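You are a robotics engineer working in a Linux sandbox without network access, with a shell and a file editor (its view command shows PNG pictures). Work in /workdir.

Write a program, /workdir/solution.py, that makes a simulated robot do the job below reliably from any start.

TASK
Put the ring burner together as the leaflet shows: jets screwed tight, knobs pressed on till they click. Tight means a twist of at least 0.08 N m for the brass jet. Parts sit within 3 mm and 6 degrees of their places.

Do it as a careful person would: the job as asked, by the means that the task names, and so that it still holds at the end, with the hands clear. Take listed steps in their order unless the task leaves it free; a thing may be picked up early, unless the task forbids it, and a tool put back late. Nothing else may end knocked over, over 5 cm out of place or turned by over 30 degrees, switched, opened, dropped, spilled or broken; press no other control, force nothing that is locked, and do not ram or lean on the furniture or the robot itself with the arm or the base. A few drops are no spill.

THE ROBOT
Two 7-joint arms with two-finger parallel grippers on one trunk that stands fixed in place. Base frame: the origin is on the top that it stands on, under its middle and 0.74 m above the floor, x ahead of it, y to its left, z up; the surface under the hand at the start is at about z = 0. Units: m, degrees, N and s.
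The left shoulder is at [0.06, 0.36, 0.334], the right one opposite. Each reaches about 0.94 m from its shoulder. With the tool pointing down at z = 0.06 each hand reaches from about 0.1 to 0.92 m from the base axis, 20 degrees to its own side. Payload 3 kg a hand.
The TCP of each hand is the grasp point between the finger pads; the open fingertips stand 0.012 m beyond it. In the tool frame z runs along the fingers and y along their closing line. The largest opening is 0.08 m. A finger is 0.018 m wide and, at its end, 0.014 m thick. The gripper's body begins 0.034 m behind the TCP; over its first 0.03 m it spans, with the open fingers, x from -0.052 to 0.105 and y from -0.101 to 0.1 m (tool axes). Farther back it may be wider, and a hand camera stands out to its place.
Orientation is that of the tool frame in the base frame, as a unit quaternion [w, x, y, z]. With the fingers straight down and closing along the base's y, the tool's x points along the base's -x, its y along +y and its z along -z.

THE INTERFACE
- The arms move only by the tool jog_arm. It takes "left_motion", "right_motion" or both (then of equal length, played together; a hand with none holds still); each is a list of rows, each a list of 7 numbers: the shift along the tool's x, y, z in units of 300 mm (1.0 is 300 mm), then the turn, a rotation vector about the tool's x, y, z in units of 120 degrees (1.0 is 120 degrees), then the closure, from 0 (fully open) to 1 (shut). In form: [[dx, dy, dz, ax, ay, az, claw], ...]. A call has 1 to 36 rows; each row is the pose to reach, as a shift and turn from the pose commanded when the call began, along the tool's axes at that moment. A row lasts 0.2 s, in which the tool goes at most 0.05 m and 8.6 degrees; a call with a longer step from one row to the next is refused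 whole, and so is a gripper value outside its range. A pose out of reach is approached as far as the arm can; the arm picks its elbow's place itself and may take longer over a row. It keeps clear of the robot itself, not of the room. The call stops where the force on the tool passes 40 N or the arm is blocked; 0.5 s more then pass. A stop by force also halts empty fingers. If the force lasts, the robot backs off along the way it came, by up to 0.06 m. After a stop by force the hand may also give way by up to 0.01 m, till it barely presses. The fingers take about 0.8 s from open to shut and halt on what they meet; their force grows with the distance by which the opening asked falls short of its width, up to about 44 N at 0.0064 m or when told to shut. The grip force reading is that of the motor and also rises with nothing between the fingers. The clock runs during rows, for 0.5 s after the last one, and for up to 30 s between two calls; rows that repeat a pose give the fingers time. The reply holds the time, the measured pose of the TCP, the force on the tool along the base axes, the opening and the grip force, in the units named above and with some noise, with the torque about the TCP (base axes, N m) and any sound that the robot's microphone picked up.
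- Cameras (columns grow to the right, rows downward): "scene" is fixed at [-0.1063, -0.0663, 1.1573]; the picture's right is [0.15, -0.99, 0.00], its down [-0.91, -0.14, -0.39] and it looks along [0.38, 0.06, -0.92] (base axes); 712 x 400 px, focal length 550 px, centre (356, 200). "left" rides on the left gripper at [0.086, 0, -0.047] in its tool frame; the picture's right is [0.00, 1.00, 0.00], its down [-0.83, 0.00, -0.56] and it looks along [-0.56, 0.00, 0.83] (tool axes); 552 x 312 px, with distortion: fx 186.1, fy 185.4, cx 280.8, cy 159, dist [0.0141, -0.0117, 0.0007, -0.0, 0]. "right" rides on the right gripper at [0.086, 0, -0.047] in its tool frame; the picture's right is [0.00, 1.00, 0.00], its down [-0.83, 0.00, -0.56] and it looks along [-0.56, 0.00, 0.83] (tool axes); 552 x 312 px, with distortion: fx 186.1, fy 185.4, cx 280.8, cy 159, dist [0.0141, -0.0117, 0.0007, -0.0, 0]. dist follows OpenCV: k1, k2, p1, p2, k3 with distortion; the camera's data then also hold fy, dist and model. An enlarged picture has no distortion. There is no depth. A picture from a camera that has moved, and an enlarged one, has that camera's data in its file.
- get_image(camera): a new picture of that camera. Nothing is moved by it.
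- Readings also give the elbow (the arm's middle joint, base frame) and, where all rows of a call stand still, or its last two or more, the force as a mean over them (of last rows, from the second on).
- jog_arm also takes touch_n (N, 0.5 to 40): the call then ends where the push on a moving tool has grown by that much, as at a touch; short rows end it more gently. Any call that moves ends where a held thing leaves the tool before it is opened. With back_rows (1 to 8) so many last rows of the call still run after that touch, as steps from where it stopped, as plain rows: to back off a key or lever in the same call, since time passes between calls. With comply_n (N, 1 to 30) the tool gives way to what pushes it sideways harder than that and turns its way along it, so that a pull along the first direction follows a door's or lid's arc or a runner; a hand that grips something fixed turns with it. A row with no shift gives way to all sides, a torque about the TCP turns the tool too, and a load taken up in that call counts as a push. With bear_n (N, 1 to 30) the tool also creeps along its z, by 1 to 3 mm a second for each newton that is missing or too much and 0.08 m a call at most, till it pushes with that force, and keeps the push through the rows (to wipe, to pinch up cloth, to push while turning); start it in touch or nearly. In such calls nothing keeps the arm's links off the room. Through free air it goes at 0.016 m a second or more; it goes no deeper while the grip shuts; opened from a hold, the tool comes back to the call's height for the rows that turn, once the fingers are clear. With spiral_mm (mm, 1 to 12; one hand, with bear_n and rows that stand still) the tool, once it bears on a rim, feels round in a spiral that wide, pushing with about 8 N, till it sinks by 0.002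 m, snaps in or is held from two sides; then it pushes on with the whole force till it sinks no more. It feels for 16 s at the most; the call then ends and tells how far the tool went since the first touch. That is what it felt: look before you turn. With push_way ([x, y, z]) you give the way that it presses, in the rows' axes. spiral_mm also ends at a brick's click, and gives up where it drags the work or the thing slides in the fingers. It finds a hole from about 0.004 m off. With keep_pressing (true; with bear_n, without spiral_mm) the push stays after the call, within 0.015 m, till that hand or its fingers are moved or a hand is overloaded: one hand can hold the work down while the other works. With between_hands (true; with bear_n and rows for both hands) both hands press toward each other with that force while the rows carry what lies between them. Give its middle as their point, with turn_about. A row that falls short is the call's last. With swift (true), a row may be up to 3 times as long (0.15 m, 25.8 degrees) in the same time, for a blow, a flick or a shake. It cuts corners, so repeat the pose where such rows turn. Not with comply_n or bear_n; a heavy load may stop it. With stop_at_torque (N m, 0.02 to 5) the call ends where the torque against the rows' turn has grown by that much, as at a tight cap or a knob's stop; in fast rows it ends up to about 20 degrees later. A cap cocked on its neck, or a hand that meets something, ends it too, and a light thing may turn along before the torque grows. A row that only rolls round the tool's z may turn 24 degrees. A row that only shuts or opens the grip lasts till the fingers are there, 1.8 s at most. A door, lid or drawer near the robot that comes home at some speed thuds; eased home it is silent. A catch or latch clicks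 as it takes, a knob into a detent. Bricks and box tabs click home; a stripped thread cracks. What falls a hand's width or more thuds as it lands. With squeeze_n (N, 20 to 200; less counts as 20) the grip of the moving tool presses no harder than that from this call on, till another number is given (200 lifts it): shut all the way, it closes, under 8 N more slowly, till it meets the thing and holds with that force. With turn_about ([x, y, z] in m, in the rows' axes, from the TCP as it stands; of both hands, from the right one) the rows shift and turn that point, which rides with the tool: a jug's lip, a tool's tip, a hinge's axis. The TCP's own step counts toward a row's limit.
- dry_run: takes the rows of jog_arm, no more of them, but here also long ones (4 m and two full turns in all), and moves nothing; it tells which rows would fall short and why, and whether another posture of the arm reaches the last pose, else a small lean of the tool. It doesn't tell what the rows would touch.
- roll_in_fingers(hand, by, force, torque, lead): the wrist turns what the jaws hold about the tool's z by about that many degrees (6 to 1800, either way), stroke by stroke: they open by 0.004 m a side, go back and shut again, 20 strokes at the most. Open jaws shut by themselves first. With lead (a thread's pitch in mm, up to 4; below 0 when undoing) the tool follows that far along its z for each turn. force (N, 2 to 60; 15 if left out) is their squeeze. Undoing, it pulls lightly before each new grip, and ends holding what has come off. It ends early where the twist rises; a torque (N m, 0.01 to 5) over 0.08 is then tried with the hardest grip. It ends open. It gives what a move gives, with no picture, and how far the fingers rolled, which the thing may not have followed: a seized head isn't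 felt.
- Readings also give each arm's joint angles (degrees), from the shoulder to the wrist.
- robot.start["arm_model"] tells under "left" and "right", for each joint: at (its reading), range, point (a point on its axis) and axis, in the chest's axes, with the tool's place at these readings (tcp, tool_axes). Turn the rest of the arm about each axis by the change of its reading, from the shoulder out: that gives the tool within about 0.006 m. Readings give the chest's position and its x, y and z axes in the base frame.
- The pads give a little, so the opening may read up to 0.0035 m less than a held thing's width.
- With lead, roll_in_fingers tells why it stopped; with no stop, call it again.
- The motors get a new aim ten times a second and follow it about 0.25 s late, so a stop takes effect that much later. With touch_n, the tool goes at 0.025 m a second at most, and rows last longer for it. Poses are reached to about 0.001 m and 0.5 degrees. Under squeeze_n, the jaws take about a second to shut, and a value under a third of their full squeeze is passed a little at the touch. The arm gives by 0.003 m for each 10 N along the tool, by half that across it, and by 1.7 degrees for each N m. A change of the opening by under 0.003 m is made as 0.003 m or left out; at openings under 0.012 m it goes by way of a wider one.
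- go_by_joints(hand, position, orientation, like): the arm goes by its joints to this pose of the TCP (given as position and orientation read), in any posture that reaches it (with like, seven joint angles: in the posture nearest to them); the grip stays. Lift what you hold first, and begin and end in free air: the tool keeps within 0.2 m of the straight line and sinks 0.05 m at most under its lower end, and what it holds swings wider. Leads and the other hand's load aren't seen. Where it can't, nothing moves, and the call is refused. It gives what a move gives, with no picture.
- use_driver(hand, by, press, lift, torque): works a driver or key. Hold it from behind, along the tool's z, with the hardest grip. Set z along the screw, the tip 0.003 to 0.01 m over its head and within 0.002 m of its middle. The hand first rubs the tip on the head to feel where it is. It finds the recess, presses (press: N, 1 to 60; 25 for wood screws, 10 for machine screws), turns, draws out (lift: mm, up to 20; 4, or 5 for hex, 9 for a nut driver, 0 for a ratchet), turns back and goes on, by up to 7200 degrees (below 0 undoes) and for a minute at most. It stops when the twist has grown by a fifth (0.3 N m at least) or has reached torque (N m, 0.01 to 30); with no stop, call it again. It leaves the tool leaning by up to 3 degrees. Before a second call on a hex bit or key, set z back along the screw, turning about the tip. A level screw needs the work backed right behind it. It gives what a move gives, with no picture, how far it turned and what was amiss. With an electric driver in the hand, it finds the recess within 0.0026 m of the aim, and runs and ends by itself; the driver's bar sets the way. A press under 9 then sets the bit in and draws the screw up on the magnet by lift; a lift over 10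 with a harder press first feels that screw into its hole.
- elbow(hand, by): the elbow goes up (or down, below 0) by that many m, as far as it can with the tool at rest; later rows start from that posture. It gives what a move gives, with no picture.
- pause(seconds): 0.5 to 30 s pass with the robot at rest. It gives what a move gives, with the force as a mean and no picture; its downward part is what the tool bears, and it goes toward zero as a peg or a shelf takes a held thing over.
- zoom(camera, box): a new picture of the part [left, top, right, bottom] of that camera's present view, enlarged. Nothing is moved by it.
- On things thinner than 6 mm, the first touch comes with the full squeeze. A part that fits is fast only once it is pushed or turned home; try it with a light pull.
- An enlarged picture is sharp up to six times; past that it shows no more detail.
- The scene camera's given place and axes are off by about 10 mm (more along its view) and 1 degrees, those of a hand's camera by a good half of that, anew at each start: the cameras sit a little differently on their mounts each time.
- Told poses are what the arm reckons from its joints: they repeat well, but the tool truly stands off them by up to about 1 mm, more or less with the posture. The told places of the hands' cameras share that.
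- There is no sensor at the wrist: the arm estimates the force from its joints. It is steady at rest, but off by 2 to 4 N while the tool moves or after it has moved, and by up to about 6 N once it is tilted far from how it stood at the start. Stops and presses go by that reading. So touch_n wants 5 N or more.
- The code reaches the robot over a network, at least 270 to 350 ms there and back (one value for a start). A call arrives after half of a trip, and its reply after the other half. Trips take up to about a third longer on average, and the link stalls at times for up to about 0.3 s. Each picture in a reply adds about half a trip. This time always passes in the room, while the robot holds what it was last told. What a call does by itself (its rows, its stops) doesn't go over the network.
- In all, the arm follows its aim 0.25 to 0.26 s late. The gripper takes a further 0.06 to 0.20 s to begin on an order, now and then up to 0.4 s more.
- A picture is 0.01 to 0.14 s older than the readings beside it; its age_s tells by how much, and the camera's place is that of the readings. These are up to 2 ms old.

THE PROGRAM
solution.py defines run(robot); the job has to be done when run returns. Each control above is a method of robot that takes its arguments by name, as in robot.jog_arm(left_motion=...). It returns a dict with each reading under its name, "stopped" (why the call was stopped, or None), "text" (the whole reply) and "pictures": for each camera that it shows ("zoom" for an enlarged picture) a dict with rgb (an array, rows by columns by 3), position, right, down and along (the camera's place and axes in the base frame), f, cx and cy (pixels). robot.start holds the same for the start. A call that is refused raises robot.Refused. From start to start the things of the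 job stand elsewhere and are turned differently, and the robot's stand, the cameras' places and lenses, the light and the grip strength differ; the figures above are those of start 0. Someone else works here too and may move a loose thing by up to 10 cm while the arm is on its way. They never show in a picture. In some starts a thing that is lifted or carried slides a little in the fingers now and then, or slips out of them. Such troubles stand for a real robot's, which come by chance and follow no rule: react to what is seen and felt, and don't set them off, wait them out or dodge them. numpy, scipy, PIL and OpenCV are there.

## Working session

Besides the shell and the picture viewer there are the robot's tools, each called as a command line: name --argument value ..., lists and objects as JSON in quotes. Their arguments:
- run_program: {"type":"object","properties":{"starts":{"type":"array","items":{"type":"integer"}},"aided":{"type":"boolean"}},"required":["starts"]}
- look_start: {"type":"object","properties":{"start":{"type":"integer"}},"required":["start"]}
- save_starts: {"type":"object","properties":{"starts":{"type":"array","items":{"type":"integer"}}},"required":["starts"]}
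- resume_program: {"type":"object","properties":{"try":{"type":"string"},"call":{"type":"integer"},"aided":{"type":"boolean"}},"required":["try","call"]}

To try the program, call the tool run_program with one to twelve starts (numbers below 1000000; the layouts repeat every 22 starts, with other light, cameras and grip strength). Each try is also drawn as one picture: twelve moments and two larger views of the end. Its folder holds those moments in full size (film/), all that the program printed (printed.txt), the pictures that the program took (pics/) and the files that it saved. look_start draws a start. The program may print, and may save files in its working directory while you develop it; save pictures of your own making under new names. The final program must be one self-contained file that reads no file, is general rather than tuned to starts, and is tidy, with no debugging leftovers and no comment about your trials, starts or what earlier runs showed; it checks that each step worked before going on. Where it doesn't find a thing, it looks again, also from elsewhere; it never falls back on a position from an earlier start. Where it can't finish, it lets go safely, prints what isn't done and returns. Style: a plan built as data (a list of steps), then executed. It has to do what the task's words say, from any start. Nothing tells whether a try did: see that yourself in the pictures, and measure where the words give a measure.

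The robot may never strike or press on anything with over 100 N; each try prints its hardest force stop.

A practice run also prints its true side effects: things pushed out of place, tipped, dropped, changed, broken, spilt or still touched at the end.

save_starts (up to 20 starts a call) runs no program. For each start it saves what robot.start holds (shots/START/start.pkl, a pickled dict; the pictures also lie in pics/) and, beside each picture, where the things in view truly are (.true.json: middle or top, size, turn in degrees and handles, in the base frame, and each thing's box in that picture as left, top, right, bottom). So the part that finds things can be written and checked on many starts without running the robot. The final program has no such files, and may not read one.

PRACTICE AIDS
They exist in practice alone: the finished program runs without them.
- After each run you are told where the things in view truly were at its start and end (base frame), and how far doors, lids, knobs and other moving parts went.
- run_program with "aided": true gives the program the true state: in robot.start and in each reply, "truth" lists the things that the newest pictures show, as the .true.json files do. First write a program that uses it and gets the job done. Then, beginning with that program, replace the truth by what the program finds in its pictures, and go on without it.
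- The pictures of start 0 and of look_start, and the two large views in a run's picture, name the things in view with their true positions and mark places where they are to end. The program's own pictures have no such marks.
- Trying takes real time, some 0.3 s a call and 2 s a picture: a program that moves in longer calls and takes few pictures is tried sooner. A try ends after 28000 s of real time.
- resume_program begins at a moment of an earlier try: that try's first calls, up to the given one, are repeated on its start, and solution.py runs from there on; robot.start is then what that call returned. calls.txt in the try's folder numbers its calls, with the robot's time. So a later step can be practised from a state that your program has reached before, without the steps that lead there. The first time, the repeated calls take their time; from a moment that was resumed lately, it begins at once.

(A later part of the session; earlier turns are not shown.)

```bash
cd /workdir && cat src/a_geometry.py
```

```text
import itertools
from collections import Counter, namedtuple
from contextlib import suppress
from dataclasses import dataclass
from functools import cached_property

import cv2
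import numpy as np
from scipy.optimize import least_squares
from scipy.sparse.csgraph import dijkstra
from scipy.spatial import cKDTree
from scipy.spatial.distance import cdist
from scipy.spatial.transform import Rotation

MM = 0.001
X, Y, Z = np.eye(3)


# ---------------------------------------------------------------- poses

def unit(v):
    return np.asarray(v, float) / (np.linalg.norm(v, axis=-1, keepdims=True) + 1e-12)


def spin(vector):
    """Rotation matrix of a rotation vector in radians."""
    return cv2.Rodrigues(np.asarray(vector, float))[0]


def turn(axis, degrees):
    return spin(unit(axis) * np.radians(degrees))


def spin_vector(R):
    return Rotation.from_matrix(R).as_rotvec()


def angle(a, b):
    return np.degrees(np.arccos(np.clip(unit(a) @ unit(b), -1, 1)))


def swing(a, b):
    """The shortest rotation that takes direction a to direction b."""
    axis = np.cross(a, b)
    if np.linalg.norm(axis) < 1e-9:
        axis = np.cross(a, X if abs(unit(a)[0]) < 0.9 else Y)
    return turn(axis, angle(a, b))


def pose(p=(0, 0, 0), R=None):
    T = np.eye(4)
    T[:3, 3] = p
    if R is not None:
        T[:3, :3] = R
    return T


def inverse(T):
    return pose(-T[:3, :3].T @ T[:3, 3], T[:3, :3].T)


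def apply(T, points):
    """The points as placed by a pose, or by each of several."""
    return np.asarray(points, float) @ T[..., :3, :3].swapaxes(-1, -2) + (T[:, None, :3, 3] if T.ndim > 2 else T[:3, 3])


def shifted(T, by):
    T = T.copy()
    T[..., :3, 3] += by
    return T


def turned(T, R, about):
    return pose(about + R @ (T[:3, 3] - about), R @ T[:3, :3])


def apart(A, B):
    """Distance and angle in degrees between two poses."""
    return (np.linalg.norm(A[:3, 3] - B[:3, 3]),
            np.degrees(np.linalg.norm(spin_vector(A[:3, :3].T @ B[:3, :3]))))


def close(A, B, millimetres, degrees):
    return bool(np.all(np.less(apart(A, B), (millimetres * MM, degrees))))


def blend(A, B, shares):
    """Poses at these shares of the straight way from A to B."""
    vector = spin_vector(A[:3, :3].T @ B[:3, :3])
    return [pose(A[:3, 3] + s * (B[:3, 3] - A[:3, 3]), A[:3, :3] @ spin(s * vector)) for s in shares]


def between(A, B, step=20 * MM, step_degrees=8):
    """Evenly spaced poses from A (left out) to B."""
    distance, degrees = apart(A, B)
    count = int(max(1, np.ceil(distance / step), np.ceil(degrees / step_degrees)))
    return blend(A, B, np.arange(1, count + 1) / count)


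def pointing_down(yaw, tilt=0):
    """A tool orientation; at yaw 0 the camera is on the robot's side, and a positive tilt lifts it."""
    return turn(Z, yaw) @ turn(Y, 180 + tilt)


# ---------------------------------------------------------------- solids

class Solid:
    """A flat outline (mm) swept into space, with its signed distance and its edges."""

    def __init__(self, outlines, at):
        self.outlines = [np.array(o, float) * MM for o in outlines]
        self.at = np.eye(4) if at is None else at
        self.back = inverse(self.at)
        corners = np.vstack(self.outlines)
        self.cell = max(0.2 * MM, np.ptp(corners, axis=0).max() / 500)
        self.low = corners.min(0) - 12 * MM
        self.high = corners.max(0) + 12 * MM
        columns, rows = np.ceil((self.high - self.low) / self.cell).astype(int) + 1
        mask = np.zeros((rows, columns), np.uint8)
        cv2.fillPoly(mask, [np.round((o - self.low) / self.cell * 16).astype(np.int32)
                            for o in self.filled()], 1, shift=4)
        outside, inside = (cv2.distanceTransform(m, cv2.DIST_L2, 5) for m in (1 - mask, mask))
        self.field = (outside - np.maximum(inside - 1, 0)) * self.cell

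    def filled(self):
        return self.outlines

    def flat_distance(self, a, b):
        ca, cb = np.clip(a, self.low[0], self.high[0]), np.clip(b, self.low[1], self.high[1])
        near = self.field[((cb - self.low[1]) / self.cell + 0.5).astype(int),
                          ((ca - self.low[0]) / self.cell + 0.5).astype(int)]
        return near + np.hypot(a - ca, b - cb)

    def sides(self):
        for outline in self.outlines:
            yield from zip(outline, np.roll(outline, -1, axis=0))


def line(a, b, step):
    count = max(1, int(round(np.linalg.norm(np.subtract(b, a)) / step)))
    s = (np.arange(count)[:, None] + 0.5) / count
    return a + s * np.subtract(b, a), np.tile(unit(np.subtract(b, a)), (count, 1))


def circle(radius, z, step):
    count = max(10, int(2 * np.pi * radius / step))
    t = np.arange(count) * 2 * np.pi / count
    return (np.c_[radius * np.cos(t), radius * np.sin(t), np.full(count, z)],
            np.c_[-np.sin(t), np.cos(t), np.zeros(count)])


def joined(pairs):
    return tuple(np.vstack(column) for column in zip(*pairs))


class Lathe(Solid):
    """A solid of revolution about z, from (radius, z) corners."""

    def __init__(self, profile, at=None):
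        super().__init__([profile], at)

    def filled(self):
        outline = self.outlines[0].copy()
        outline[outline[:, 0] == 0, 0] = -12 * MM
        return [outline]

    def distance(self, p):
        return self.flat_distance(np.hypot(p[..., 0], p[..., 1]), p[..., 2])

    def creases(self, step):
        return joined(circle(r, z, step) for r, z in self.outlines[0] if r > 0)

    def contours(self, eye, step):
        """The lines along which the view from the eye grazes the cones and cylinders."""
        found = []
        for (r0, z0), (r1, z1) in self.sides():
            if abs(z1 - z0) < step or r0 + r1 == 0:
                continue
            cosine = (r0 + (r1 - r0) * (eye[2] - z0) / (z1 - z0)) / (np.hypot(*eye[:2]) + 1e-9)
            if abs(cosine) < 1:
                for t in np.arctan2(eye[1], eye[0]) + np.arccos(cosine) * np.array([-1, 1]):
                    way = np.array([np.cos(t), np.sin(t), 0])
                    found.append(line(r0 * way + z0 * Z, r1 * way + z1 * Z, step))
        return found

    def skin(self, step):
        rings = [p for a, b in self.sides() for p in [a, *line(a, b, step)[0][1:]]]
        return np.vstack([circle(r, z, step)[0] for r, z in rings if r > 0])


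class Prism(Solid):
    """Outlines in x and y (later ones are holes), drawn out between two heights."""

    def __init__(self, outlines, heights, at=None):
        super().__init__(outlines, at)
        self.heights = np.array(heights, float) * MM

    def distance(self, p):
        flat = self.flat_distance(p[..., 0], p[..., 1])
        tall = np.abs(p[..., 2] - self.heights.mean()) - np.ptp(self.heights) / 2
        return np.minimum(np.maximum(flat, tall), 0) + np.hypot(np.maximum(flat, 0), np.maximum(tall, 0))

    def creases(self, step):
        found = [line(np.r_[a, z], np.r_[b, z], step) for a, b in self.sides() for z in self.heights]
        found += [line(np.r_[a, self.heights[0]], np.r_[a, self.heights[1]], step)
                  for outline in self.outlines if len(outline) < 16 for a in outline]
        return joined(found)

    def contours(self, eye, step):
        return []

    def skin(self, step):
        grid = np.stack(np.meshgrid(*map(np.arange, self.low, self.high, (step, step))), -1).reshape(-1, 2)
        face = grid[self.flat_distance(*grid.T) <= 0]
        rim = np.vstack([np.vstack([a, line(a, b, step)[0]]) for a, b in self.sides()])
        levels = np.linspace(*self.heights, int(np.ptp(self.heights) / step) + 2)
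        return np.vstack([np.c_[face, np.full(len(face), z)] for z in self.heights]
                         + [np.c_[rim, np.full(len(rim), z)] for z in levels])


def rectangle(x0, x1, y0, y1):
    return [(x0, y0), (x1, y0), (x1, y1), (x0, y1)]


def block(x0, x1, y0, y1, z0, z1, at=None):
    return Prism([rectangle(x0, x1, y0, y1)], (z0, z1), at)


def polygon(radius, count, x=0, y=0, phase=0):
    t = np.radians(phase) + np.arange(count) * 2 * np.pi / count
    return np.c_[x + radius * np.cos(t), y + radius * np.sin(t)]


def mm(x=0, y=0, z=0, R=None):
    return pose(np.array([x, y, z]) * MM, R)


class Shape:
    """A rigid union of solids, less the bores."""

    def __init__(self, solids, bores=(), step=1.5):
        self.solids, self.bores, self.step = list(solids), list(bores), step * MM
        self.creases = joined((apply(s.at, p), t @ s.at[:3, :3].T)
                              for s in self.solids + self.bores for p, t in [s.creases(self.step)])
        on_surface = np.abs(self.distance(self.creases[0])) < 0.8 * MM
        self.creases = tuple(column[on_surface] for column in self.creases)
        low, high = self.creases[0].min(0), self.creases[0].max(0)
        self.middle, self.half = (low + high) / 2, (high - low) / 2
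        self.radius = np.linalg.norm(self.creases[0] - self.middle, axis=1).max()
        self.skins, self.sketches = {}, {}

    def distance(self, points):
        distance = np.min([s.distance(apply(s.back, points)) for s in self.solids], axis=0)
        for bore in self.bores:
            distance = np.maximum(distance, -bore.distance(apply(bore.back, points)))
        return distance

    def skin(self, step=4 * MM):
        if step not in self.skins:
            self.skins[step] = np.vstack([apply(s.at, s.skin(step)) for s in self.solids])
        return self.skins[step]

    def hides(self, points, eye):
        """Which of the points this shape hides from the eye (all in its own frame)."""
        way = unit(eye - points)
        nearest = np.sum((self.middle - points) * way, axis=1)
        half = self.radius ** 2 - np.sum((points + nearest[:, None] * way - self.middle) ** 2, axis=1)
        half = np.sqrt(np.maximum(half, 0))
        gone = np.maximum(nearest - half, 0.8 * MM)
        end = np.minimum(nearest + half, np.linalg.norm(eye - points, axis=1) - 20 * MM)
        hidden = np.zeros(len(points), bool)
        live = np.flatnonzero(gone < end)
        while len(live):
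            distance = self.distance(points[live] + gone[live, None] * way[live])
            hidden[live] = distance < -0.1 * MM
            gone[live] += np.maximum(distance, 0.4 * MM + 0.15 * np.minimum(gone[live], 15 * MM))
            live = live[~hidden[live] & (gone[live] < end[live])]
        return hidden

    def edges(self, eye, thin=1):
        """Points and tangents of the edges that are seen from the eye."""
        found = [self.creases]
        for s in self.solids:
            found += [(apply(s.at, p), t @ s.at[:3, :3].T) for p, t in s.contours(apply(s.back, eye), self.step)]
        points, tangents = (column[::thin] for column in joined(found))
        seen = ~self.hides(points, eye)
        return points[seen], tangents[seen]

    def sketch(self, eye):
        """Fewer points of the edges, as seen from about the eye."""
        way = eye - self.middle
        key = (*np.round(5 * unit(way)), np.round(2 * np.log(np.linalg.norm(way))))
        if key not in self.sketches:
            self.sketches[key] = self.edges(self.middle + unit(key[:3]) * np.exp(key[3] / 2),
                                            thin=max(1, len(self.creases[0]) // 300))
        return self.sketches[key]
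```

```bash
cd /workdir && cat src/d_vision.py; cat hook.py mk.py ed.py plan.sh
```

```text
# ---------------------------------------------------------------- pictures

HUES = {"red": (-20, 9), "copper": (9, 30), "brass": (30, 60)}
MARGIN = 32
GRID = 1.5 * MM


def square(count):
    """All whole steps in a plane up to that many each way."""
    return np.indices((2 * count + 1,) * 2).reshape(2, -1).T - count


def blurred(image, sigma):
    return cv2.GaussianBlur(image, (0, 0), sigma)


class View:
    """A picture of a hand camera, reduced to its edges and its colours."""

    def __init__(self, picture, arm):
        axes = Rotation.from_matrix(np.c_[picture["right"], picture["down"], picture["along"]]).as_matrix()
        self.told, self.arm, self.gap = pose(picture["position"], axes), arm, arm.gap
        self.tool = self.told @ inverse(CAMERA)
        self.focus, self.centre = picture["f"], np.array([picture["cx"], picture["cy"]]) - 0.5
        self.size = np.array(picture["rgb"].shape[1::-1])
        self.hand = [(FINGER, self.tool @ T) for T in finger_places(arm.gap)] + [(PALM, self.tool)]
        self.balls = arm.links.balls(arm.q)[UPPER_BALLS]
        image = blurred(picture["rgb"].astype(np.float32), 1.0)
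        self.find_edges(2.2 * image - 1.2 * image.mean(2, keepdims=True))
        self.find_colours(image)
        self.fields = {}

    def find_edges(self, image):
        across, down = (cv2.Sobel(image, -1, dx, 1 - dx, scale=1 / 8) for dx in (1, 0))
        xx, xy, yy = ((a * b).mean(2) for a, b in ((across, across), (across, down), (down, down)))
        slope = np.sqrt((xx + yy + np.hypot(xx - yy, 2 * xy)) / 2)
        heading = np.arctan2(blurred(2 * xy, 1.0), blurred(xx - yy, 1.0)) / 2
        rows, columns = np.indices(slope.shape, np.float32)
        before, after, far_before, far_after = (
            cv2.remap(slope, columns + step * np.cos(heading), rows + step * np.sin(heading), cv2.INTER_LINEAR,
                      borderMode=cv2.BORDER_REPLICATE) for step in (-1, 1, -3, 3))
        light = np.sqrt(image.mean(2) + 10)
        sharpness = (slope - np.minimum(far_before, far_after)) / light
        grain = np.median(slope / light) + 0.01
        weight = np.clip((sharpness / grain - 1.5) / 4, 0, 1)
        ridge = (slope > before) & (slope >= after) & (weight > 0)
        ridge[:3] = ridge[-3:] = ridge[:, :3] = ridge[:, -3:] = False
        self.headings, self.weights = heading[ridge], weight[ridge]
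        offset = (before - after)[ridge] / (2 * (before + after - 2 * slope)[ridge])
        self.edgels = np.c_[columns[ridge] + offset * np.cos(self.headings), rows[ridge] + offset * np.sin(self.headings)]

    def find_colours(self, image):
        hue, saturation, value = cv2.split(cv2.cvtColor(image, cv2.COLOR_RGB2HSV))
        hue = (hue + 180) % 360 - 180
        vivid = (saturation > 0.42) & (saturation * value > 14)
        self.colours = {name: vivid & (hue >= low) & (hue < high) for name, (low, high) in HUES.items()}
        self.colours["grey"] = ~vivid
        width = int(np.clip(34 * MM * self.scale(self.cast(self.centre, 40 * MM)), 51, 251))
        around = cv2.morphologyEx(value, cv2.MORPH_CLOSE, np.ones((width, width), np.uint8))
        self.colours["black"] = ~vivid & (value < 0.5 * around)

    @property
    def camera(self):
        return self.told @ self.arm.mount

    @property
    def eye(self):
        return self.camera[:3, 3]

    def project(self, points):
        seen = apply(inverse(self.camera), points)
        return self.centre + self.focus * seen[..., :2] / np.maximum(seen[..., 2:], 5 * MM)

    def cast(self, pixels, height):
        """The points at that height which the pixels show."""
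        rays = np.insert((pixels - self.centre) / self.focus, 2, 1, axis=-1) @ self.camera[:3, :3].T
        return self.eye + rays * (height - self.eye[2]) / np.minimum(rays[..., 2:], -0.05)

    def scale(self, point):
        """Pixels for each metre at the point."""
        return self.focus / np.linalg.norm(point - self.eye)

    def holds(self, points, border=4):
        pixels = self.project(points)
        return np.all((pixels >= border) & (pixels < self.size - border), axis=-1)

    def sees(self, points, bodies):
        """Which points are in the picture and not behind the bodies or the robot."""
        seen = self.holds(points)
        way, far = unit(points - self.eye), np.linalg.norm(points - self.eye, axis=1)
        along = np.clip(way @ (self.balls - self.eye).T, 0, far[:, None])
        misses = np.linalg.norm(self.eye + along[..., None] * way[:, None] - self.balls, axis=2)
        seen &= (misses > BALL_RADIUS[UPPER_BALLS]).all(1)
        for shape, T in self.hand + list(bodies):
            back = inverse(T)
            seen[seen] = ~shape.hides(apply(back, points[seen]), apply(back, self.eye))
        return seen

    def outline(self, shape, T, bodies):
        """Points and tangents, in the shape's frame, of those of its edges that this picture can show."""
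        thin = max(1, int(2.5 / (shape.step * self.scale(apply(T, shape.middle)))))
        points, tangents = shape.edges(apply(inverse(T), self.eye), thin)
        seen = self.sees(apply(T, points), bodies)
        return points[seen], tangents[seen]

    def draw(self, T, points, tangents):
        """Pixels, normals' headings and foreshortening of a shape's edge points."""
        points, tangents = apply(T, points), tangents @ T[:3, :3].T
        pixels = self.project(points)
        way = self.project(points + 0.1 * MM * tangents) - pixels
        along = np.sum(tangents * unit(points - self.eye), axis=1)
        return pixels, np.arctan2(-way[:, 0], way[:, 1]), np.sqrt(np.maximum(1 - along ** 2, 0))

    def field(self, cell):
        """The edges on a grid of that many pixels, as complex numbers with their doubled heading."""
        if cell not in self.fields:
            grid = np.zeros((*self.size[::-1], 2), np.float32)
            columns, rows = np.round(self.edgels).astype(int).T
            grid[rows, columns] = self.weights[:, None] * np.c_[np.cos(2 * self.headings), np.sin(2 * self.headings)]
            sigma = 0.3 + 0.6 * cell
            grid = (2.7 * sigma * blurred(grid, sigma))[::cell, ::cell] @ np.array([1, 1j], np.complex64)
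            self.fields[cell] = np.pad(grid / np.maximum(1, np.abs(grid)), 2 * MARGIN)
        return self.fields[cell]

    def answers(self, pixels, headings, lengths, cell, shifts):
        """For each shift on the grid, how many of the edge points the picture bears out."""
        field = self.field(cell)
        at = np.clip(np.round(pixels / cell).astype(int) + 2 * MARGIN, MARGIN, np.array(field.shape[::-1]) - MARGIN - 1)
        strides = np.array([1, field.shape[1]])
        found = field.ravel()[at @ strides + (shifts @ strides)[:, None]]
        return (found @ (lengths * np.exp(-2j * headings)).astype(np.complex64)).real

    def matches(self, shape, T, outline, reach):
        """Pairs the picture's edges with a shape's: the outline's index, the error in pixels, the weight, the slope."""
        pixels, headings, _ = self.draw(T, *outline)
        points, scale = apply(T, outline[0]), self.scale(apply(T, shape.middle))
        reach, spacing = max(reach * scale, 1.3), max(shape.step * scale, 2.5)
        near = np.all((self.edgels > pixels.min(0) - reach) & (self.edgels < pixels.max(0) + reach), axis=1)
        edgels, found = self.edgels[near], self.headings[near]
        lever = 1.2 * np.hypot(reach, spacing)
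        tree = cKDTree(np.c_[pixels, lever * np.cos(2 * headings), lever * np.sin(2 * headings)])
        index = tree.query(np.c_[edgels, lever * np.cos(2 * found), lever * np.sin(2 * found)], 4)[1]
        normals = np.c_[np.cos(headings), np.sin(headings)]
        offsets = edgels[:, None] - pixels[index]
        errors = np.sum(offsets * normals[index], axis=2)
        aside = np.maximum(np.sum(offsets ** 2, axis=2) - errors ** 2, 0) / spacing ** 2
        misfit = (errors / reach) ** 2 + aside ** 2 + (2 * np.sin(found[:, None] - headings[index])) ** 2
        best = np.arange(len(index)), misfit.argmin(1)
        weights = self.weights[near] * np.maximum(1 - misfit[best], 0) ** 2 / (2 + 20 * (0.1 * MM * scale) ** 2)
        slopes = np.stack([np.sum((self.project(points + 1e-5 * way) - pixels) * normals, axis=1) / 1e-5
                           for way in np.eye(3)], -1)
        return index[best], errors[best], weights, slopes[index[best]]

    def covered(self, shape, T):
        """The pixels on or close to the shape."""
        pixels = np.indices(self.size[::-1] // 4)[::-1].reshape(2, -1).T * 4 + 1.5
        hit = shape.hides(apply(inverse(T), self.cast(pixels, -20 * MM)), apply(inverse(T), self.eye))
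        hit = cv2.dilate(hit.reshape(self.size[::-1] // 4).astype(np.uint8), np.ones((3, 3)))
        return cv2.resize(hit, tuple(map(int, self.size)), interpolation=cv2.INTER_NEAREST) > 0

    def explain(self, shape, T, colours=(), spared=np.False_):
        """Takes out what a known body accounts for: its edges, and all that has its colours within its outline."""
        pixels, headings, _ = self.draw(T, *shape.edges(apply(inverse(T), self.eye)))
        reach = max(2.0, 0.8 * shape.step * self.scale(apply(T, shape.middle)))
        known = cKDTree(np.c_[pixels, reach * np.cos(2 * headings), reach * np.sin(2 * headings)])
        keep = known.query(np.c_[self.edgels, reach * np.cos(2 * self.headings), reach * np.sin(2 * self.headings)],
                           distance_upper_bound=reach)[0] > reach
        covered = self.covered(shape, T) & ~spared if colours else None
        for name in colours:
            own = cv2.dilate(self.colours[name].astype(np.uint8), np.ones((3, 3))) & covered
            keep &= own[tuple(np.round(self.edgels).astype(int).T[::-1])] == 0
            self.colours[name] = self.colours[name] & ~covered
        self.edgels, self.headings, self.weights = self.edgels[keep], self.headings[keep], self.weights[keep]
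        self.fields = {}

    def hints(self, colour):
        """For each pixel, how many pixels away something of that colour is."""
        mask = self.colours[colour].astype(np.uint8)
        if colour == "grey":
            edges = np.zeros(mask.shape, np.float32)
            edges[tuple(np.round(self.edgels).astype(int).T[::-1])] = self.weights ** 2
            scale = MM * self.scale(self.cast(self.centre, 0))
            mask &= blurred(edges, 6 * scale) * scale > 0.04
        return cv2.distanceTransform(1 - cv2.morphologyEx(mask, cv2.MORPH_OPEN, np.ones((4, 4))), cv2.DIST_L2, 3)


def slide(shape, T, views, reach):
    """The level shift of a pose within reach that the views bear out best, and its score."""
    middle, count = apply(T, shape.middle), 0
    shifts = np.insert(square(int(reach / GRID) + 1) * GRID, 2, 0, axis=1)
    scores = np.zeros(len(shifts))
    for view in views:
        cell = max(1, int(round(GRID * view.scale(middle))))
        pixels, headings, lengths = view.draw(T, *shape.sketch(apply(inverse(T), view.eye)))
        steps = np.clip(np.round((view.project(middle + shifts) - view.project(middle)) / cell), -MARGIN, MARGIN)
        scores += view.answers(pixels, headings, lengths, cell, steps.astype(int))
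        count += lengths.sum()
    return shifted(T, shifts[scores.argmax()]), scores.max() / np.sqrt(count)


def certainty(shift, degrees, axes=np.eye(3)):
    """The information matrix of a pose known to so many mm and degrees along and about the axes."""
    spread = np.r_[np.broadcast_to(shift, 3) * MM, np.radians(np.broadcast_to(degrees, 3))]
    frame = np.kron(np.eye(2), axes)
    return frame @ np.diag(spread ** -2.0) @ frame.T


def offset(shape, T, origin):
    """The step, as shift of the middle and turn, from the pose origin to T."""
    return np.r_[apply(T, shape.middle) - apply(origin, shape.middle), spin_vector(T[:3, :3] @ origin[:3, :3].T)]


def fit(shape, T, views, prior, bodies=(), expected=None, reaches=(3, 1.6, 0.9, 0.5)):
    """Draws a pose onto the views' edges while the prior holds it to the expected one; also gives its information."""
    expected, drawn_at = T if expected is None else expected, None
    for reach in reaches:
        for _ in range(6):
            if drawn_at is None or apart(T, drawn_at)[0] > 3 * MM or apart(T, drawn_at)[1] > 4:
                outlines, drawn_at = [(view, view.outline(shape, T, bodies)) for view in views], T
            H, g = prior.copy(), -prior @ offset(shape, T, expected)
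            for view, outline in outlines:
                if len(outline[0]) > 12:
                    index, errors, weights, slopes = view.matches(shape, T, outline, reach * MM)
                    J = np.c_[slopes, np.cross((outline[0][index] - shape.middle) @ T[:3, :3].T, slopes)]
                    H, g = H + J.T @ (J * weights[:, None]), g + J.T @ (weights * errors)
            step = 1.3 * np.linalg.solve(H, g)
            T = shifted(turned(T, spin(step[3:]), apply(T, shape.middle)), step[:3])
            if np.linalg.norm(step[:3]) + shape.radius * np.linalg.norm(step[3:]) < 0.08 * reach * MM:
                break
    return T, H


def agreement(shape, T, views, bodies=(), colour=None):
    """The share of a shape's edge points that the views bear out, their number, and how often it is taken in."""
    hits = total = cover = 0.0
    for view in views:
        points, tangents = shape.edges(apply(inverse(T), view.eye), thin=2)
        seen = view.sees(apply(T, points), bodies)
        if seen.sum() > 5:
            cell = max(1, int(round(0.45 * MM * view.scale(apply(T, shape.middle)))))
            pixels, headings, lengths = view.draw(T, points[seen], tangents[seen])
            borne_out = view.answers(pixels, headings, lengths, cell, square(1)).max()
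            hits += borne_out * (tint(shape, T, view, bodies, colour) if colour else 1)
            total += lengths.sum()
            cover += seen.mean()
    return hits / max(total, 1), total, cover


def tint(shape, T, view, bodies, colour):
    """The share of the shape's visible surface that has the colour."""
    points = shape.skin()[::max(1, len(shape.skin()) // 150)]
    points = apply(T, points[~shape.hides(points, apply(inverse(T), view.eye))])
    columns, rows = np.round(view.project(points[view.sees(points, bodies)])).astype(int).T
    return min(1.0, view.colours[colour][rows, columns].mean() / 0.65) if len(rows) else 1.0


def calibrate(arm, views, frame_at):
    """Sets the arm's camera mount from several views of the frame, and gives the frame's pose."""

    def unpack(x):
        return pose(x[:3], spin(x[3:6])), pose((*x[6:8], BOARD_TOP), spin(x[8] * Z))

    def residuals(x, sightings):
        mount, frame = unpack(x)
        return np.concatenate([W @ offset(FRAME, told @ mount @ T, frame) for told, T, W in sightings]
                              + [x[:3] / (8 * MM), x[3:6] / 0.015])

    for reach, depths in (30, range(-24, 25, 4)), (6, (0,)), (2, (0,)):
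        sightings = []
        for view in views:
            T = max((slide(FRAME, shifted(frame_at, depth * MM * Z), [view], reach * MM) for depth in depths),
                    key=lambda found: found[1])[0]
            T, H = fit(FRAME, T, [view], certainty(10, (1, 1, 3)), reaches=(6, 4, 2.5, 1.5, 0.9, 0.5))
            if agreement(FRAME, T, [view])[0] > 0.3:
                spread = np.linalg.inv(H) + np.linalg.inv(certainty(0.4, 0.06))
                sightings.append((view.told, inverse(view.camera) @ T, np.linalg.cholesky(np.linalg.inv(spread)).T))
        if len(sightings) < 3:
            raise Setback(f"the {arm.name} camera did not make out the frame")
        start = np.r_[np.zeros(6), frame_at[:2, 3], spin_vector(frame_at[:3, :3])[2]]
        arm.mount, frame_at = unpack(least_squares(residuals, start, args=(sightings,), x_scale=MM,
                                                   loss="soft_l1", f_scale=2).x)
    return frame_at
# ---- dev hook (not part of the final program)
import base64, pickle, time, traceback, zlib
DEV = pickle.loads(zlib.decompress(base64.b85decode(DEVDATA)))
NAMES={'mixing tube':'tube','copper air collar':'collar','burner ring':'burner ring','centre burner cup':'cup','brass flame ring':'flame ring','brass flame cap':'flame cap','pan support':'pan support','brass jet':'jet'}
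class D: n=0; t=0; truth=[]; views=[]; depth=0; f=open('log.txt','w'); job=None; cpu=time.process_time()
def log(*a): print(f'{D.n:4d} {D.t:6.1f} '+' '*D.depth+' '.join(map(str,a)),file=D.f,flush=True)
def f3(v): return '('+' '.join(f'{x*1000:.1f}' for x in v)+')'
def fT(T): return 'None' if T is None else f3(T[:3,3])+f' t{angle(T[:3,2],Z):.1f}'
class Spy:
    def __init__(s,r): s.r=r; s.start=r.start; s.Refused=r.Refused
    def __getattr__(s,name):
        def call(**k):
            D.n+=1
            try: rep=getattr(s.r,name)(**k)
            except s.Refused as e: log('REFUSED',name,e,np.round(k.get('like',0)).astype(int).tolist()); raise
            D.t=rep.get('time',D.t)
            if rep.get('truth'): D.truth=rep['truth']
            if name not in('zoom','dry_run'):
                h=k.get('hand') or ('left' if 'left_motion' in k else 'right')
                opt={a:(np.round(b,2).tolist() if a=='push_way' else b) for a,b in k.items() if a not in('left_motion','right_motion','hand','position','orientation','like')}
                w,*xyz=rep[h+'_orientation']; R=Rotation.from_quat([*xyz,w]).as_matrix()
                extra=[l for l in rep['text'].split('\n') if not any(l.startswith(p) for p in("head pan","left joints","right joints",'left_','right_','time','chest','truth'))]
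                log('.',name[:4],h[0],len(k.get(h+'_motion',[])) or '',opt or '',f3(rep[h+'_position']),f't{angle(R[:,2],-Z):.0f}','F',np.round(rep[h+'_contact_force']).astype(int).tolist(),f"g{rep[h+'_finger_gap']*1000:.1f}",'q'+','.join(str(round(x)) for x in rep[h+'_joint angles'])+f" off{np.abs(np.subtract(rep[h+'_joint angles'],k['like'])).max():.0f}" if name=='go_by_joints' else '',rep['stopped'] or '',' '.join(extra)[:400])
            return rep
        return call
def versus(kind,T):
    tt=[x for x in D.truth if isinstance(x,dict) and NAMES.get(x['name'])==kind.name]
    if T is None or not tt: return ''
    m=apply(T,kind.shape.middle); b=min(tt,key=lambda x:np.linalg.norm(m-x['centre']))
    return f"err {f3(m-b['centre'])} true tilt {b['tilt']}" if np.linalg.norm(m-b['centre'])<0.04 else 'no truth near'
def note(tag,arm,kind,T):
    D.views.append(dict(n=D.n,tag=tag,hand=arm.name,T=arm.T,q=arm.q,gap=arm.gap,mount=arm.mount,kind=kind.name,pose=T,frame=D.job.room.frame,board=D.job.room.board,held=arm.held and (arm.held.kind.name,arm.held_at),
        things=[(t.kind.name,t.T,t.fitted) for t in D.job.room.things],holders=list(D.job.room.holders),oq=D.job.room.other(arm).q,truth=D.truth))
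    pickle.dump(D.views,open('views.pkl','wb'))
def trace(cls,name,after=None):
    raw=cls.__dict__[name]; fn=getattr(cls,name)
    def w(*a,**k):
        log('>',name,*[x.name for x in a if isinstance(x,Step)]); D.depth+=1; r=None; t=time.process_time()
        try: r=fn(*a,**k); return r
        except Setback as e: log('! '+str(e)); raise
        finally:
            D.depth-=1
            if after:
                try: after(r,*a[1:])
                except Exception as e: log('hook',repr(e))
            if time.process_time()-t>8: log('< cpu',name,round(time.process_time()-t))
    setattr(cls,name,w)
def a_spot(r,arm,th): log('= spot',fT(th.T),versus(th.kind,th.T)); note('spot',arm,th.kind,th.T)
def a_held(r,arm): T=arm.T@arm.held_at; log('= held',f3(arm.held_at[:3,3]),np.degrees(arm.held_at[:3,2]).round(1),versus(arm.held.kind,T)); note('held',arm,arm.held.kind,T)
def a_seat(r,arm,step): log('= seat off',f3(r[:3,3]-(D.job.room.frame@step.seat)[:3,3])); note('seat',arm,step.kind,r)
def a_check(r,arm,step,th): log('= check',th.T is not None and f3(th.T[:3,3]-(D.job.room.frame@step.seat)[:3,3]),fT(th.T),versus(th.kind,th.T)); note('check',arm,th.kind,th.T)
def a_plan(r,*a): log('= plan',*((r[0].arm.name,f'cost {r[0].cost:.1f} final',f3(r[0].final[:3,3]),f'tilt {np.degrees(np.arcsin(r[0].final[2,0])):.0f} gap {r[0].gap*1000:.0f}','q',np.degrees(r[0].q).round().astype(int).tolist()) if r and r[0] else ['none']))
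for n,a in dict(take_stock=None,spot=a_spot,measure_held=a_held,measure_seat=a_seat,grasp=None,let_go=None,set_down=None,bring=None,lower=None,check=a_check,fit_part=None).items(): trace(Job,n,a)
trace(Job,'taking',a_plan)
trace(Job,'follow_frame',lambda r,v: log('= frame moved',r,fT(D.job.room.frame)))
_agree=agreement
def agreement(shape,T,views,*a,**k):
    r=_agree(shape,T,views,*a,**k)
    if shape is FRAME and a: log(f'= frame share {r[0]:.2f}/{r[1]:.0f}')
    return r
real_run=run
def run(robot):
    t0=time.time(); key=tuple(np.round(robot.start['left_position'],3))+tuple(np.round(robot.start['right_position'],3)); c=DEV.get(key); spy=Spy(robot); init=Job.__init__; carry=Job.carry_out
    def new_init(s,*a):
        init(s,*a); D.job=s
        if c and CACHE:
            for arm in s.room.arms: arm.mount=c['mount'][arm.name]
            s.room.board=s.room.frame=c['frame']
            for name,Ts in c['found'].items():
                for T in Ts:
                    s.room.things.append(Thing(KINDS[name],T))
                    if name=='pan support': s.room.holders.append(resting(HOLDER,swing(T[:3,2],Z)@T[:3,:3],np.r_[T[:2,3],BOARD_TOP]))
    def new_carry(s,step):
        if c and c['s'] in ONLY and not any(w in step.name for w in ONLY[c['s']]): return
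        if time.time()-t0>LIMIT: raise Setback('dev time limit')
        try: carry(s,step)
        except Setback as e:
            if not GO_ON: raise
            print('GIVEN UP',step.name,e)
    Job.__init__=new_init; Job.carry_out=new_carry
    try: real_run(spy)
    except Exception: print(traceback.format_exc()[-900:]); log(traceback.format_exc())
    print(f'real {time.time()-t0:.0f} cpu {time.process_time()-D.cpu:.0f} sim {D.t:.0f} calls {D.n}')
"""python mk.py 'python settings' : builds solution.py with the dev hook"""
import sys,pickle,zlib,base64,numpy as np,dev,os
dev.load(globals(),'a')
if not os.path.exists('data/keys.pkl'):
    K={}
    for s in range(22):
        st=pickle.load(open(f'data/survey{s}.pkl','rb'))['start']; K[s]=tuple(np.round(st['left_position'],3))+tuple(np.round(st['right_position'],3))
    pickle.dump(K,open('data/keys.pkl','wb'))
K=pickle.load(open('data/keys.pkl','rb')); assert len(set(K.values()))==22; C={}
for s in range(22):
    m={h:pickle.load(open(f'data/mount{s}{h}.pkl','rb')) for h in('left','right')}
    C[K[s]]=dict(s=s,mount={h:m[h][0] for h in m},frame=blend(m['left'][1],m['right'][1],[.5])[0],found=pickle.load(open(f'data/found{s}.pkl','rb')))
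s=dev.source()+f"\n\nDEVDATA={base64.b85encode(zlib.compress(pickle.dumps(C)))!r}\nCACHE=True; GO_ON=True; ONLY={{}}; LIMIT=3000\n"+open('hook.py').read()+'\n'+'\n'.join(sys.argv[1:])+'\n'
compile(s,'solution.py','exec'); open('solution.py','w').write(s); print('built',len(s))
def sub(f,a,b):
    f='/workdir/src/'+f+'.py' if '.' not in f else f
    s=open(f).read(); assert s.count(a)==1,(f,a,s.count(a)); open(f,'w').write(s.replace(a,b))
def cut(f,a,b,new):
    """replace from a up to (not including) b; b None = to the end"""
    f='/workdir/src/'+f+'.py' if '.' not in f else f
    s=open(f).read(); assert s.count(a)==1,(f,a,s.count(a)); i=s.index(a); j=len(s) if b is None else s.index(b,i+1); open(f,'w').write(s[:i]+new+s[j:])
#!/bin/bash
# plan.sh "starts a" "starts b"
export OMP_NUM_THREADS=1 OPENBLAS_NUM_THREADS=1
timeout ${T:-570} python tmp/t16.py $1 > tmp/o1 2>&1 &
timeout ${T:-570} python tmp/t16.py $2 > tmp/o2 2>&1; wait
cat tmp/o1 tmp/o2 | sed 's/ R[23]//g'
```

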